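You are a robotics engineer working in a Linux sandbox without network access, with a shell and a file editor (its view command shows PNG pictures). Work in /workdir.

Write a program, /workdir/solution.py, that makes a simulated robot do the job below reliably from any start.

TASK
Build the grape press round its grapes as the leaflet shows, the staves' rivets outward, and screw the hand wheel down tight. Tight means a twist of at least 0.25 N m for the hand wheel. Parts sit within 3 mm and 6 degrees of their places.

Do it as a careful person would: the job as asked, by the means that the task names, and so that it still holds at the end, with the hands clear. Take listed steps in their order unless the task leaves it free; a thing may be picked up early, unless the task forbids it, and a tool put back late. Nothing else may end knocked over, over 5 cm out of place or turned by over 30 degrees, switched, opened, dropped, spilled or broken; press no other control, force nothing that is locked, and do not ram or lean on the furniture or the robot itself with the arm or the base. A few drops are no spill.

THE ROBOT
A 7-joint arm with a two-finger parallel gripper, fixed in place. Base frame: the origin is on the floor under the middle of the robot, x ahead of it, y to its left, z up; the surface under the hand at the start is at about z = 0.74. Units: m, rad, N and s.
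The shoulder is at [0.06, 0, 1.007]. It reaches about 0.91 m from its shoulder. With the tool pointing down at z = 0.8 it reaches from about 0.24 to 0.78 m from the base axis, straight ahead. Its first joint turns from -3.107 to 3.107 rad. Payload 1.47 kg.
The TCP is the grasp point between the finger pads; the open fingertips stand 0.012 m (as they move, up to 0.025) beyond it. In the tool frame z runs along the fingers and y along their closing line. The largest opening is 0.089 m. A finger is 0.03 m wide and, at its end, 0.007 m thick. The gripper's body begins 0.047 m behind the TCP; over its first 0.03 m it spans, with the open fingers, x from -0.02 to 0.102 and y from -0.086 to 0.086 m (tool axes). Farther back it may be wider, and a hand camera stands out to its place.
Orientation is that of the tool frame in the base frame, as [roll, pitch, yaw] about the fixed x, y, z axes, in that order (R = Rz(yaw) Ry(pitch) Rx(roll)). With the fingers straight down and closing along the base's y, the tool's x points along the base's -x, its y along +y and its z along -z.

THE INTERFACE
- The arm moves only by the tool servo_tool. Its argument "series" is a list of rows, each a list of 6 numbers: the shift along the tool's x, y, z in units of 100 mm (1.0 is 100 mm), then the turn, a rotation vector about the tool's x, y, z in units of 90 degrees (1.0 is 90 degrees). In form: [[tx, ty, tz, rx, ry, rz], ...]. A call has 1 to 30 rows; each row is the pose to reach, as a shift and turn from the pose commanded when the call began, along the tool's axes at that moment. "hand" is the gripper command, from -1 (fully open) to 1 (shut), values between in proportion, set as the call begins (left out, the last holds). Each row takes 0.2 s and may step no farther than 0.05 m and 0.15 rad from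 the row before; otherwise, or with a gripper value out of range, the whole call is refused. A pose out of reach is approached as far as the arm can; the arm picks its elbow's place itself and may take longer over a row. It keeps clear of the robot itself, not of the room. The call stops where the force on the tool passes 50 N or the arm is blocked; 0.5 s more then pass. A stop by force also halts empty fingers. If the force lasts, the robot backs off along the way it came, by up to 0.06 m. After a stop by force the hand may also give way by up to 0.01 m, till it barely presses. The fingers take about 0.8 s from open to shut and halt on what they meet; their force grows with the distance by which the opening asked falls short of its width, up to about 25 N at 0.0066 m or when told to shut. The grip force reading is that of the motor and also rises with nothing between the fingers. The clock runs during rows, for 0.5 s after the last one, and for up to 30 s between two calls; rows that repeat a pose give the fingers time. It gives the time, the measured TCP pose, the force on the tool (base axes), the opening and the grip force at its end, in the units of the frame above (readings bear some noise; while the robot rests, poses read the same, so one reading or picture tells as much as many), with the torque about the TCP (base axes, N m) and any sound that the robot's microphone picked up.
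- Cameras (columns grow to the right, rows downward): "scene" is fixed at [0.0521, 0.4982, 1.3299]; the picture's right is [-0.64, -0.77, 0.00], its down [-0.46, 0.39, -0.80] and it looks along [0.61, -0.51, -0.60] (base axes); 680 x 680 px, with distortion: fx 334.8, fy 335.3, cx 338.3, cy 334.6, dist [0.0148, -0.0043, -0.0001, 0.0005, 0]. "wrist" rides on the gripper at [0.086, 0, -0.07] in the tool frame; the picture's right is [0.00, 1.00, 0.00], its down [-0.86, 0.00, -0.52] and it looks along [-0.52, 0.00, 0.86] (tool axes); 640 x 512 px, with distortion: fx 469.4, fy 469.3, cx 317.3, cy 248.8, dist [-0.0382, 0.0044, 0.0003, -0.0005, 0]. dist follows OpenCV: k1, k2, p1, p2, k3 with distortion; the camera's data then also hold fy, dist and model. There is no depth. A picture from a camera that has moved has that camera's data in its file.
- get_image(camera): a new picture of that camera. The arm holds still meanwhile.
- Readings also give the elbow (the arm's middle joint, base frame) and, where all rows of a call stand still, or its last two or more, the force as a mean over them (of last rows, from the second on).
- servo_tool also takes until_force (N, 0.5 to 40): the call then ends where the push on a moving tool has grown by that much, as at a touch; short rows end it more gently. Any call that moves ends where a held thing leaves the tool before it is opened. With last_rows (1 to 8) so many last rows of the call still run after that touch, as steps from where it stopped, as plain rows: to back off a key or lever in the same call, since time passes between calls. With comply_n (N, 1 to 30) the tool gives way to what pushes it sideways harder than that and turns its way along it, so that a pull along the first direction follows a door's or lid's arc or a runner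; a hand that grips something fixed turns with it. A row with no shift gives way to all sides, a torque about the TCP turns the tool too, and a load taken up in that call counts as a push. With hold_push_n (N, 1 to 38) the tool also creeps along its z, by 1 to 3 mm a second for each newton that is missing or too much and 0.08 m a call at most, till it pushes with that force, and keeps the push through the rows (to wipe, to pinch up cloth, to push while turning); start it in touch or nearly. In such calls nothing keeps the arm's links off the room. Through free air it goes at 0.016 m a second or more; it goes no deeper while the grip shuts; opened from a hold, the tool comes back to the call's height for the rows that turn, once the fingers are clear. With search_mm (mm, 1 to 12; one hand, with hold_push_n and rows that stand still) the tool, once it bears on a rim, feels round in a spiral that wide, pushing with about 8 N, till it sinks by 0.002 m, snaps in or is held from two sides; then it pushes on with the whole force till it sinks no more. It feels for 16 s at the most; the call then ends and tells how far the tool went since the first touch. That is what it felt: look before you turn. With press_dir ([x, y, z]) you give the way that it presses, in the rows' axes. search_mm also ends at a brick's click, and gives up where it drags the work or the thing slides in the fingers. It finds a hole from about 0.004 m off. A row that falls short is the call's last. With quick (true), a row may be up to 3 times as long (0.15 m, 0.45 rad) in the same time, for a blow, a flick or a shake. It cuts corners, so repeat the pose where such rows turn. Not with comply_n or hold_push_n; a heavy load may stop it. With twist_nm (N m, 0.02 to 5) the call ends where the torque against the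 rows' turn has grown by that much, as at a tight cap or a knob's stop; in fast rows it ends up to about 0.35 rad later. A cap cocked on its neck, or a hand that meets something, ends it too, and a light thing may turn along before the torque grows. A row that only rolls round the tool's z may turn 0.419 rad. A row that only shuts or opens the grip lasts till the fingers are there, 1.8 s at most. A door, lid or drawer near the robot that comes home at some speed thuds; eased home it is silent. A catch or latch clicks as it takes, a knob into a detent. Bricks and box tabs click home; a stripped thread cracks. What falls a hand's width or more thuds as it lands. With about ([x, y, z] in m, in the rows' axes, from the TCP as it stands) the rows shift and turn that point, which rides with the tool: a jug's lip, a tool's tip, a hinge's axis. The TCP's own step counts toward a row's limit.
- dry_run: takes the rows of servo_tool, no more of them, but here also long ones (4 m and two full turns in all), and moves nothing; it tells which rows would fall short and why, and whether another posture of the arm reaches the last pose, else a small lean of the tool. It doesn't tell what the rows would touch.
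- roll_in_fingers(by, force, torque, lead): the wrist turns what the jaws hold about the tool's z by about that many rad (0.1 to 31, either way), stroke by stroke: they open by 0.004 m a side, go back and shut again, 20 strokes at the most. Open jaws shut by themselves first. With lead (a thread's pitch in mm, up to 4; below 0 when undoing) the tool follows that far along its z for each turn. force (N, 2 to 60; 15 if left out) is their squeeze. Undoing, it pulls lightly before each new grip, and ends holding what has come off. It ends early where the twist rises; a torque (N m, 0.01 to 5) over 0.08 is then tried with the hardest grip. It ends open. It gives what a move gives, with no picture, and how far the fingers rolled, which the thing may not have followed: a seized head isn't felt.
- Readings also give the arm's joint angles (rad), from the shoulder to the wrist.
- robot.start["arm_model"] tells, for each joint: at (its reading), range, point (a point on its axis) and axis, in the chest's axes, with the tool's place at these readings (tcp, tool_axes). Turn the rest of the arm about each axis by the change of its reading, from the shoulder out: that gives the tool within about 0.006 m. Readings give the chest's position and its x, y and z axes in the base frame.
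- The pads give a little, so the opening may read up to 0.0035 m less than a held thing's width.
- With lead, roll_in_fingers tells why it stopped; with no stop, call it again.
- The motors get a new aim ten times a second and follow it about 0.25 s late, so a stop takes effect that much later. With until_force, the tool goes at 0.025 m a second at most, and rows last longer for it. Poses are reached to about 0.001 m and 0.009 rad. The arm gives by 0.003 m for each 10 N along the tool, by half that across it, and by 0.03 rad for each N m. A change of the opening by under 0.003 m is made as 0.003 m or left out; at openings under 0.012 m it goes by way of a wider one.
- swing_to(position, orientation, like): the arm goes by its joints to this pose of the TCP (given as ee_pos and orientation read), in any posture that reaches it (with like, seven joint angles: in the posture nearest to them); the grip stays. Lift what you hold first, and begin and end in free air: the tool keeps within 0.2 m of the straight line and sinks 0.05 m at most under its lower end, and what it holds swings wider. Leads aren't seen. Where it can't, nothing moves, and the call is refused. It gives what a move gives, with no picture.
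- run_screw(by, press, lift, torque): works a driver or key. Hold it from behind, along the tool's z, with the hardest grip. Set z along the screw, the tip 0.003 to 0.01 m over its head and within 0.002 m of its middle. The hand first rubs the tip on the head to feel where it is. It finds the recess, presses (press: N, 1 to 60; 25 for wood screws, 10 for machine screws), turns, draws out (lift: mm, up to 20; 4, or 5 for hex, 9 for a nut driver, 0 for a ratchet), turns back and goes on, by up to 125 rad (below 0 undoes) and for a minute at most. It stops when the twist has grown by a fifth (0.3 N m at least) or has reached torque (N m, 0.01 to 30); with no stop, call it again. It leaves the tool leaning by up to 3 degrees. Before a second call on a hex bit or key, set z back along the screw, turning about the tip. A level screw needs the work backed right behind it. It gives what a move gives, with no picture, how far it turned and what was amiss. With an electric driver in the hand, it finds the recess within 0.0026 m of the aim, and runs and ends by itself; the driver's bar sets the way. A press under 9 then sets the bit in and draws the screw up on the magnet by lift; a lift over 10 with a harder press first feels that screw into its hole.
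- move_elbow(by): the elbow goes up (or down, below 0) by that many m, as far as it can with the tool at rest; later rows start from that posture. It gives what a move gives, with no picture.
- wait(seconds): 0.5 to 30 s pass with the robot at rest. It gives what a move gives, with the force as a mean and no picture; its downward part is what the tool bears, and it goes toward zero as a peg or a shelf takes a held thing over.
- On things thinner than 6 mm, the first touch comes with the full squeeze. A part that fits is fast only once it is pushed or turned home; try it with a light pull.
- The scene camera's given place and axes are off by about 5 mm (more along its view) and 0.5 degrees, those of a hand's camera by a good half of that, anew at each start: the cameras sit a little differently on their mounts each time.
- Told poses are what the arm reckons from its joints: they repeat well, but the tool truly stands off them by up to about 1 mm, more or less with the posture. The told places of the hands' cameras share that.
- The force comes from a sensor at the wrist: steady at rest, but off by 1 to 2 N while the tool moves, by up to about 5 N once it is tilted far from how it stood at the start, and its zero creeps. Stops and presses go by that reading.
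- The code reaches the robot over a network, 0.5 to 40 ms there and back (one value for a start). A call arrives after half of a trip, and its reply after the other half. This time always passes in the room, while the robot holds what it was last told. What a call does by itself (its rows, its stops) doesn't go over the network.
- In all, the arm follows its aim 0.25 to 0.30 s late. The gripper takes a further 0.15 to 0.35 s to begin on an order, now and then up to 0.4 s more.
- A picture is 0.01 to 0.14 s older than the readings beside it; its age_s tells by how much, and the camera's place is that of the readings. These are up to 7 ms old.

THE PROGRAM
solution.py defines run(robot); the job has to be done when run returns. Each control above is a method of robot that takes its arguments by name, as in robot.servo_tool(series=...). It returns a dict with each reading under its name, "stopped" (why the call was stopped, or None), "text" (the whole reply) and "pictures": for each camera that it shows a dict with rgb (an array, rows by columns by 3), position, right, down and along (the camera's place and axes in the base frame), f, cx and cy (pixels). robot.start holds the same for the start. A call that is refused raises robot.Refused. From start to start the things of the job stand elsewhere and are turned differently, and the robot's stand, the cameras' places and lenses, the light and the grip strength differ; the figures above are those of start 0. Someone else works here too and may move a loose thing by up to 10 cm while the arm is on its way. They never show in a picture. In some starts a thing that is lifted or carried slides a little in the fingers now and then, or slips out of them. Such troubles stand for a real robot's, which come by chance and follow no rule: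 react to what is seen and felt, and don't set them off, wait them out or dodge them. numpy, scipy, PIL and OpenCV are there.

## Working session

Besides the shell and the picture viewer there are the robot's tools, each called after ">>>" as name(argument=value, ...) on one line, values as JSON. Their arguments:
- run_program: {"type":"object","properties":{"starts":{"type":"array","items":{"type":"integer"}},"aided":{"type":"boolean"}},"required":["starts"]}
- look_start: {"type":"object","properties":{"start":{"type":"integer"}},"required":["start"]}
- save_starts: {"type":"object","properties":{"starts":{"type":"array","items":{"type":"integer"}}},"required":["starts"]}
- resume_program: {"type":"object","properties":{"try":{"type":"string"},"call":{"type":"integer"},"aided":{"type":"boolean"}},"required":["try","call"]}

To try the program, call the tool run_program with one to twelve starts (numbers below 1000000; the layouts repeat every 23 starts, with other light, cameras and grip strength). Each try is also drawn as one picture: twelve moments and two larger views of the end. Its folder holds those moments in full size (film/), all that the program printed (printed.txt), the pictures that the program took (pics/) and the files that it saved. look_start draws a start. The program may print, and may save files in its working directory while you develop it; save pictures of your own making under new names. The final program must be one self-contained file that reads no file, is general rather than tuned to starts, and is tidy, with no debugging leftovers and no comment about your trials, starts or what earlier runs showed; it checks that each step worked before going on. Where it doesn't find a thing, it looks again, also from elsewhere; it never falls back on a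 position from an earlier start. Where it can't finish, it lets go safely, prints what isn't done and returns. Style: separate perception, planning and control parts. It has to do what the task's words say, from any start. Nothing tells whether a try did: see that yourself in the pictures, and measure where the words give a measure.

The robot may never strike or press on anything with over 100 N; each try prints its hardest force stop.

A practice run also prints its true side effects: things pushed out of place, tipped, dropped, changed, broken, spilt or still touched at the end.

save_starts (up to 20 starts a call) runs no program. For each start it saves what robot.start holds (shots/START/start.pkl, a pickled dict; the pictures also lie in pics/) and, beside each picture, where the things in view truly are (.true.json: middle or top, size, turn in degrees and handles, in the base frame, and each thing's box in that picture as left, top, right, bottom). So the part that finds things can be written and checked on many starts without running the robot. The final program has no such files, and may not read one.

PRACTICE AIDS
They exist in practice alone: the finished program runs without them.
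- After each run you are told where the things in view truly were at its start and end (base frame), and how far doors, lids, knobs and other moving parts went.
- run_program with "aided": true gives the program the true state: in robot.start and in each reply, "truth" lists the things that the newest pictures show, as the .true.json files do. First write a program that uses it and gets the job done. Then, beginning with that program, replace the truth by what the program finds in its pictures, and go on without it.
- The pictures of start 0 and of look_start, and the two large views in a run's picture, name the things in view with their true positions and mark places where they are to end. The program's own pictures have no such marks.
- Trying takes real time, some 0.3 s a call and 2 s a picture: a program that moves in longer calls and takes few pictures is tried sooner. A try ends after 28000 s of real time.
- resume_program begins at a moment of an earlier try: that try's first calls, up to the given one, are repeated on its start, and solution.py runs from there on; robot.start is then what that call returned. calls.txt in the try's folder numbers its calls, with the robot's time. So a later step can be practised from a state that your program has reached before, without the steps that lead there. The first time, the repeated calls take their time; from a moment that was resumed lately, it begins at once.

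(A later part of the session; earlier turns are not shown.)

>>> run_program(starts=[189,191,192,199,202,203], aided=true)

```text
start 189: the program ran to its end; ended at 809 s after 373 calls; force stops 0; side effects: none; picture: runs/039_start189/film.png
truly, at the start (base frame, m): oak stave middle [0.692, 0.345, 0.807], turned 59.0 degrees; oak stave middle [0.666, 0.303, 0.807], turned 59.0 degrees; oak stave middle [0.64, 0.26, 0.807], turned 59.0 degrees; oak stave middle [0.741, 0.315, 0.807], turned 59.0 degrees; oak stave middle [0.715, 0.273, 0.807], turned 59.0 degrees; oak stave middle [0.69, 0.23, 0.807], turned 59.0 degrees; oak stave middle [0.642, -0.108, 0.807], turned -88.0 degrees; oak stave middle [0.643, -0.158, 0.807], turned -88.0 degrees; oak stave middle [0.645, -0.208, 0.807], turned -88.0 degrees; oak stave middle [0.7, -0.106, 0.807], turned -88.0 degrees; oak stave middle [0.701, -0.156, 0.807], turned -88.0 degrees; oak stave middle [0.703, -0.206, 0.807], turned -88.0 degrees; press hoop middle [0.486, 0.283, 0.748], turned -85.0 degrees; half plate middle [0.459, -0.059, 0.758], turned 157.0 degrees; dark block middle [0.536, -0.194, 0.752], turned -56.0 degrees; half plate middle [0.557, -0.368, 0.758], turned 15.0 degrees
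truly, at the end (base frame, m): oak stave middle [0.692, 0.345, 0.807], turned 59.0 degrees; oak stave middle [0.666, 0.303, 0.807], turned 59.0 degrees; oak stave middle [0.644, 0.265, 0.807], turned 59.0 degrees; oak stave middle [0.741, 0.315, 0.807], turned 59.0 degrees; oak stave middle [0.635, -0.009, 0.831], turned -60.0 degrees; oak stave middle [0.6, -0.02, 0.831], turned -90.0 degrees; oak stave middle [0.642, -0.108, 0.807], turned -88.0 degrees; oak stave middle [0.644, -0.158, 0.807], turned -88.0 degrees; oak stave middle [0.645, -0.208, 0.807], turned -88.0 degrees; oak stave middle [0.7, -0.106, 0.807], turned -88.0 degrees; oak stave middle [0.701, -0.156, 0.807], turned -88.0 degrees; oak stave middle [0.565, -0.01, 0.831], turned -120.0 degrees; press hoop middle [0.486, 0.283, 0.748], turned -85.0 degrees; half plate middle [0.459, -0.059, 0.758], turned 157.0 degrees; dark block middle [0.536, -0.194, 0.752], turned -56.0 degrees; half plate middle [0.557, -0.368, 0.758], turned 15.0 degrees
[107] stave: the part left the fingers
[205] stave: the fingers met something on their way down
[370] STAVES DONE
[373] Not done: stave, hoop, half plate, dark block, cross block, washer, hand wheel.

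start 191: the program ran to its end; ended at 822 s after 399 calls; force stops 0; side effects: none; picture: runs/039_start191/film.png
truly, at the start (base frame, m): oak stave middle [0.602, 0.229, 0.807], turned 90.0 degrees; oak stave middle [0.602, 0.179, 0.807], turned 90.0 degrees; oak stave middle [0.602, 0.129, 0.807], turned 90.0 degrees; oak stave middle [0.66, 0.229, 0.807], turned 90.0 degrees; oak stave middle [0.66, 0.179, 0.807], turned 90.0 degrees; oak stave middle [0.66, 0.129, 0.807], turned 90.0 degrees; oak stave middle [0.634, -0.207, 0.807], turned -103.0 degrees; oak stave middle [0.622, -0.256, 0.807], turned -103.0 degrees; oak stave middle [0.611, -0.305, 0.807], turned -103.0 degrees; oak stave middle [0.69, -0.221, 0.807], turned -103.0 degrees; oak stave middle [0.679, -0.269, 0.807], turned -103.0 degrees; oak stave middle [0.667, -0.318, 0.807], turned -103.0 degrees; press hoop middle [0.439, 0.24, 0.748], turned -163.0 degrees; half plate middle [0.44, -0.148, 0.758], turned -93.0 degrees; dark block middle [0.526, -0.295, 0.752], turned 65.0 degrees; half plate middle [0.398, -0.269, 0.758], turned 112.0 degrees
truly, at the end (base frame, m): oak stave middle [0.585, 0.06, 0.831], turned 60.0 degrees; oak stave middle [0.515, 0.06, 0.831], turned 120.0 degrees; oak stave middle [0.55, 0.069, 0.831], turned 90.0 degrees; oak stave middle [0.61, 0.035, 0.831], turned 30.0 degrees; oak stave middle [0.49, 0.035, 0.831], turned 150.0 degrees; oak stave middle [0.55, -0.069, 0.831], turned -90.0 degrees; oak stave middle [0.515, -0.06, 0.831], turned -120.0 degrees; oak stave middle [0.585, -0.06, 0.831], turned -60.0 degrees; oak stave middle [0.481, 0.0, 0.831], turned 180.0 degrees; oak stave middle [0.49, -0.035, 0.831],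 turned -150.0 degrees; oak stave middle [0.61, -0.035, 0.831], turned -30.0 degrees; oak stave middle [0.62, 0.0, 0.831], turned 0.0 degrees; press hoop middle [0.439, 0.24, 0.748], turned -163.0 degrees; half plate middle [0.447, -0.164, 0.758], turned -90.0 degrees; dark block middle [0.526, -0.295, 0.752], turned 65.0 degrees; half plate middle [0.398, -0.269, 0.758], turned 112.0 degrees
[45] stave: the part left the fingers
[321] stave: the part left the fingers
[396] STAVES DONE
[399] Not done: hoop, half plate, dark block, cross block, washer, hand wheel.

start 192: the program ran to its end; ended at 585 s after 274 calls; force stops 0; side effects: none; picture: runs/039_start192/film.png
truly, at the start (base frame, m): oak stave middle [0.629, 0.368, 0.807], turned 82.0 degrees; oak stave middle [0.621, 0.318, 0.807], turned 82.0 degrees; oak stave middle [0.614, 0.269, 0.807], turned 82.0 degrees; oak stave middle [0.686, 0.359, 0.807], turned 82.0 degrees; oak stave middle [0.679, 0.31, 0.807], turned 82.0 degrees; oak stave middle [0.671, 0.26, 0.807], turned 82.0 degrees; oak stave middle [0.63, -0.002, 0.807], turned -103.0 degrees; oak stave middle [0.619, -0.05, 0.807], turned -103.0 degrees; oak stave middle [0.608, -0.099, 0.807], turned -103.0 degrees; oak stave middle [0.687, -0.015, 0.807], turned -103.0 degrees; oak stave middle [0.676, -0.063, 0.807], turned -103.0 degrees; oak stave middle [0.665, -0.112, 0.807], turned -103.0 degrees; press hoop middle [0.408, 0.261, 0.748], turned 127.0 degrees; half plate middle [0.497, -0.088, 0.758], turned 76.0 degrees; dark block middle [0.395, -0.087, 0.752], turned -96.0 degrees; half plate middle [0.476, -0.216, 0.758], turned -22.0 degrees
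truly, at the end (base frame, m): oak stave middle [0.584, 0.04, 0.831], turned -60.0 degrees; oak stave middle [0.621, 0.318, 0.807], turned 82.0 degrees; oak stave middle [0.614, 0.269, 0.807], turned 82.0 degrees; oak stave middle [0.55, 0.031, 0.831], turned -90.0 degrees; oak stave middle [0.679, 0.31, 0.807], turned 82.0 degrees; oak stave middle [0.671, 0.26, 0.807], turned 82.0 degrees; oak stave middle [0.63, -0.002, 0.807], turned -103.0 degrees; oak stave middle [0.619, -0.05, 0.807], turned -103.0 degrees; oak stave middle [0.608, -0.099, 0.807], turned -103.0 degrees; oak stave middle [0.687, -0.015, 0.807], turned -103.0 degrees; oak stave middle [0.515, 0.161, 0.831], turned 120.0 degrees; oak stave middle [0.665, -0.112, 0.807], turned -103.0 degrees; press hoop middle [0.408, 0.261, 0.748], turned 127.0 degrees; half plate middle [0.497, -0.088, 0.758], turned 76.0 degrees; dark block middle [0.395, -0.088, 0.752], turned -96.0 degrees; half plate middle [0.476, -0.216, 0.758], turned -22.0 degrees
[271] STAVES DONE
[274] Not done: stave, hoop, half plate, dark block, cross block, washer, hand wheel.

start 199: the program ran to its end; ended at 914 s after 448 calls; force stops 0; side effects: none; picture: runs/039_start199/film.png
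truly, at the start (base frame, m): oak stave middle [0.543, 0.244, 0.807], turned 112.0 degrees; oak stave middle [0.561, 0.198, 0.807], turned 112.0 degrees; oak stave middle [0.58, 0.151, 0.807], turned 112.0 degrees; oak stave middle [0.597, 0.266, 0.807], turned 112.0 degrees; oak stave middle [0.615, 0.219, 0.807], turned 112.0 degrees; oak stave middle [0.634, 0.173, 0.807], turned 112.0 degrees; oak stave middle [0.444, -0.189, 0.807], turned -90.0 degrees; oak stave middle [0.444, -0.239, 0.807], turned -90.0 degrees; oak stave middle [0.444, -0.289, 0.807], turned -90.0 degrees; oak stave middle [0.502, -0.189, 0.807], turned -90.0 degrees; oak stave middle [0.502, -0.239, 0.807], turned -90.0 degrees; oak stave middle [0.502, -0.289, 0.807], turned -90.0 degrees; press hoop middle [0.345, 0.288, 0.748], turned 144.0 degrees; half plate middle [0.318, -0.041, 0.758], turned -27.0 degrees; dark block middle [0.485, -0.346, 0.752], turned 0.0 degrees; half plate middle [0.321, -0.228, 0.758], turned -87.0 degrees
truly, at the end (base frame, m): oak stave middle [0.535, 0.06, 0.831], turned 60.0 degrees; oak stave middle [0.465, 0.06, 0.831], turned 120.0 degrees; oak stave middle [0.44, 0.035, 0.831], turned 150.0 degrees; oak stave middle [0.431, 0.0, 0.831], turned -180.0 degrees; oak stave middle [0.56, 0.035, 0.831], turned 30.0 degrees; oak stave middle [0.569, 0.0, 0.831], turned 0.0 degrees; oak stave middle [0.5, -0.069, 0.831], turned -90.0 degrees; oak stave middle [0.466, -0.06, 0.831], turned -120.0 degrees; oak stave middle [0.5, 0.07, 0.831], turned 90.0 degrees; oak stave middle [0.535, -0.06, 0.831], turned -61.0 degrees; oak stave middle [0.44, -0.034, 0.831], turned -151.0 degrees; oak stave middle [0.56, -0.034, 0.831], turned -30.0 degrees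; press hoop middle [0.345, 0.288, 0.748], turned 144.0 degrees; half plate middle [0.318, -0.041, 0.758], turned -27.0 degrees; dark block middle [0.485, -0.346, 0.752], turned 0.0 degrees; half plate middle [0.321, -0.228, 0.758], turned -87.0 degrees
[377] stave: there is no clear path
[377] stave: there is no clear path
[445] STAVES DONE
[448] Not done: hoop, half plate, dark block, cross block, washer, hand wheel.

start 202: the program ran to its end; ended at 973 s after 477 calls; force stops 0; side effects: none; picture: runs/039_start202/film.png
truly, at the start (base frame, m): oak stave middle [0.526, 0.228, 0.807], turned 109.0 degrees; oak stave middle [0.543, 0.181, 0.807], turned 109.0 degrees; oak stave middle [0.559, 0.134, 0.807], turned 109.0 degrees; oak stave middle [0.581, 0.247, 0.807], turned 109.0 degrees; oak stave middle [0.598, 0.2, 0.807], turned 109.0 degrees; oak stave middle [0.614, 0.153, 0.807], turned 109.0 degrees; oak stave middle [0.505, -0.224, 0.807], turned -89.0 degrees; oak stave middle [0.506, -0.274, 0.807], turned -89.0 degrees; oak stave middle [0.507, -0.324, 0.807], turned -89.0 degrees; oak stave middle [0.563, -0.224, 0.807], turned -89.0 degrees; oak stave middle [0.564, -0.274, 0.807], turned -89.0 degrees; oak stave middle [0.565, -0.324, 0.807], turned -89.0 degrees; press hoop middle [0.363, 0.175, 0.748], turned -99.0 degrees; half plate middle [0.313, -0.178, 0.758], turned -13.0 degrees; dark block middle [0.432, -0.435, 0.752], turned -22.0 degrees; half plate middle [0.36, -0.33, 0.758], turned -104.0 degrees
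truly, at the end (base frame, m): oak stave middle [0.526, 0.228, 0.807], turned 109.0 degrees; oak stave middle [0.5, 0.019, 0.831], turned 90.0 degrees; oak stave middle [0.559, 0.134, 0.807], turned 109.0 degrees; oak stave middle [0.581, 0.247, 0.807], turned 109.0 degrees; oak stave middle [0.5, -0.119, 0.831], turned -90.0 degrees; oak stave middle [0.535, 0.01, 0.831], turned 60.0 degrees; oak stave middle [0.505, -0.224, 0.807], turned -89.0 degrees; oak stave middle [0.506, -0.274, 0.807], turned -89.0 degrees; oak stave middle [0.507, -0.324, 0.807], turned -89.0 degrees; oak stave middle [0.563, -0.224, 0.807], turned -89.0 degrees; oak stave middle [0.564, -0.274, 0.807], turned -89.0 degrees; oak stave middle [0.465, 0.01, 0.831], turned 120.0 degrees; press hoop middle [0.363, 0.175, 0.748], turned -99.0 degrees; half plate middle [0.313, -0.178, 0.758], turned -13.0 degrees; dark block middle [0.432, -0.435, 0.752], turned -22.0 degrees; half plate middle [0.36, -0.33, 0.758], turned -104.0 degrees
[103] stave: the part left the fingers
[166] stave: the part left the fingers
[200] stave: it sits askew in the fingers
[438] stave: the part left the fingers
[477] Not done: stave, hoop, half plate, dark block, cross block, washer, hand wheel.

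start 203: the program ran to its end; ended at 1046 s after 504 calls; force stops 0; side effects: none; picture: runs/039_start203/film.png
truly, at the start (base frame, m): oak stave middle [0.632, 0.226, 0.807], turned 76.0 degrees; oak stave middle [0.62, 0.178, 0.807], turned 76.0 degrees; oak stave middle [0.608, 0.13, 0.807], turned 76.0 degrees; oak stave middle [0.688, 0.212, 0.807], turned 76.0 degrees; oak stave middle [0.676, 0.164, 0.807], turned 76.0 degrees; oak stave middle [0.664, 0.115, 0.807], turned 76.0 degrees; oak stave middle [0.612, -0.134, 0.807], turned -105.0 degrees; oak stave middle [0.6, -0.183, 0.807], turned -105.0 degrees; oak stave middle [0.587, -0.231, 0.807], turned -105.0 degrees; oak stave middle [0.668, -0.149, 0.807], turned -105.0 degrees; oak stave middle [0.656, -0.197, 0.807], turned -105.0 degrees; oak stave middle [0.643, -0.246, 0.807], turned -105.0 degrees; press hoop middle [0.426, 0.254, 0.748], turned -82.0 degrees; half plate middle [0.382, -0.139, 0.758], turned 92.0 degrees; dark block middle [0.391, -0.416, 0.752], turned -131.0 degrees; half plate middle [0.465, -0.3, 0.758], turned 110.0 degrees
truly, at the end (base frame, m): oak stave middle [0.584, -0.06, 0.831], turned -60.0 degrees; oak stave middle [0.62, 0.178, 0.807], turned 76.0 degrees; oak stave middle [0.55, 0.07, 0.831], turned 90.0 degrees; oak stave middle [0.55, -0.069, 0.831], turned -90.0 degrees; oak stave middle [0.676, 0.164, 0.807], turned 76.0 degrees; oak stave middle [0.664, 0.115, 0.807], turned 76.0 degrees; oak stave middle [0.515, -0.06, 0.831], turned -120.0 degrees; oak stave middle [0.6, -0.183, 0.807], turned -105.0 degrees; oak stave middle [0.587, -0.231, 0.807], turned -105.0 degrees; oak stave middle [0.668, -0.149, 0.807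], turned -105.0 degrees; oak stave middle [0.656, -0.197, 0.807], turned -105.0 degrees; oak stave middle [0.643, -0.246, 0.807], turned -105.0 degrees; press hoop middle [0.426, 0.254, 0.748], turned -82.0 degrees; half plate middle [0.382, -0.139, 0.758], turned 92.0 degrees; dark block middle [0.391, -0.416, 0.752], turned -131.0 degrees; half plate middle [0.465, -0.3, 0.758], turned 110.0 degrees
[179] stave: the part left the fingers
[223] stave: the part left the fingers
[409] stave: the fingers closed to 0 mm
[501] STAVES DONE
[504] Not done: stave, hoop, half plate, dark block, cross block, washer, hand wheel.
```

```bash
cd /workdir && ls && cat build.sh && cat ev.sh lg.sh && ls runs 2>/dev/null | tail -20; ls -d */ | head -50
```

```text
__pycache__
acc.py
blk.py
build.sh
collect.py
data.py
dbg.py
ed.py
ev.sh
exp2head.py
exp3head.py
explib.py
fallen.py
final.py
ih2.py
inhand.py
lg.sh
lifts.py
m0.npy
meas.py
mont.py
mont2.py
off.py
pics
q.py
runs
shots
show.py
solution.py
src
start0
start0model.py
t10.py
t11.py
t12.py
t13.py
t14.py
t15.py
t16.py
t17.py
t18.py
t19.py
t2.py
t20.py
t21.py
t22.py
t23.py
t24.py
t25.py
t26.py
t27.py
t28.py
t29.py
t3.py
t30.py
t31.py
t32.py
t33.py
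t34.py
t35.py
t36.py
t37.py
t4.py
t5.py
t5s.py
t6.py
t7.py
t7s.py
t8.py
t9.py
t_plan.py
t_survey.py
top.py
v
v1.py
v2.py
v3.py
vt.py
x_c.py
x_drop.py
x_insp.py
x_rim.py
x_s.py
x_tray.py
x_wheel.py
#!/bin/bash
cd /workdir; cat src/[a-h]_*.py > final.py
if [ "$1" = final ]; then cp final.py solution.py; else cat final.py dbg.py $1 > solution.py; fi
python3 -m py_compile solution.py && wc -l final.py
#!/bin/bash
# ev.sh RUN [FROM TO]
awk -v a=${2:-0} -v b=${3:-99999} '{n=substr($1,2)+0; if(n>=a&&n<=b) print}' runs/*$1/log.txt | grep -E "PRINT|INJECTED|best_pose|ASIDE|NONE|SLIDE|parking|NOT IN|height_left|socket_fit|SOUND" | sed "s/ t[0-9]*\]/]/; s/, /,/g; s/ [0-9].[0-9]s$//; s/esc \[0.\? 0.\? 0.\?\]//; s/ up \[[^]]*\]//; s/next_move //; s/ drop 0//; s/,t0.0//g; s/| truth oak stave/| T/; s/  */ /g" | cut -c1-170 | awk '{k=$0; sub(/^\[[0-9]*\]/,"",k); if(k!=p) print; p=k}'
#!/bin/bash
# lg.sh RUN FROM TO
awk -v a=$2 -v b=$3 '{n=substr($1,2)+0; if(n>=a&&n<=b) print}' runs/*$1/log.txt | grep -v '  picture' | cut -c1-200 | sed "s/ t[0-9]*\]/]/; s/servo_tool/s/; s/ \[[-0-9., ]*\] J3 [-0-9.]*//; s/stopped in row \([0-9]*\): the force on the tool changed.*/touch\1/; s/, /,/g; s/ [0-9.]*s$//; s/'until_force': /uf/; s/'hand': /h/; s/origin.*at pads//; s/esc \[0. 0. 0.\]//; s/  */ /g"
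037_start193
037_start194
037_start195
037_start196
037_start197
037_start198
037_start199
037_start201
038_start189
038_start191
038_start192
038_start199
038_start202
038_start203
039_start189
039_start191
039_start192
039_start199
039_start202
039_start203
__pycache__/
pics/
runs/
shots/
src/
start0/
v/
```

```bash
cd /workdir; wc -l src/*
```

```text
   230 src/a_geometry.py
   327 src/b_parts.py
   601 src/c_perception.py
   119 src/d_kinematics.py
   564 src/e_planning.py
   123 src/f_control.py
   278 src/g_scout.py
   326 src/h_job.py
  2568 total
```

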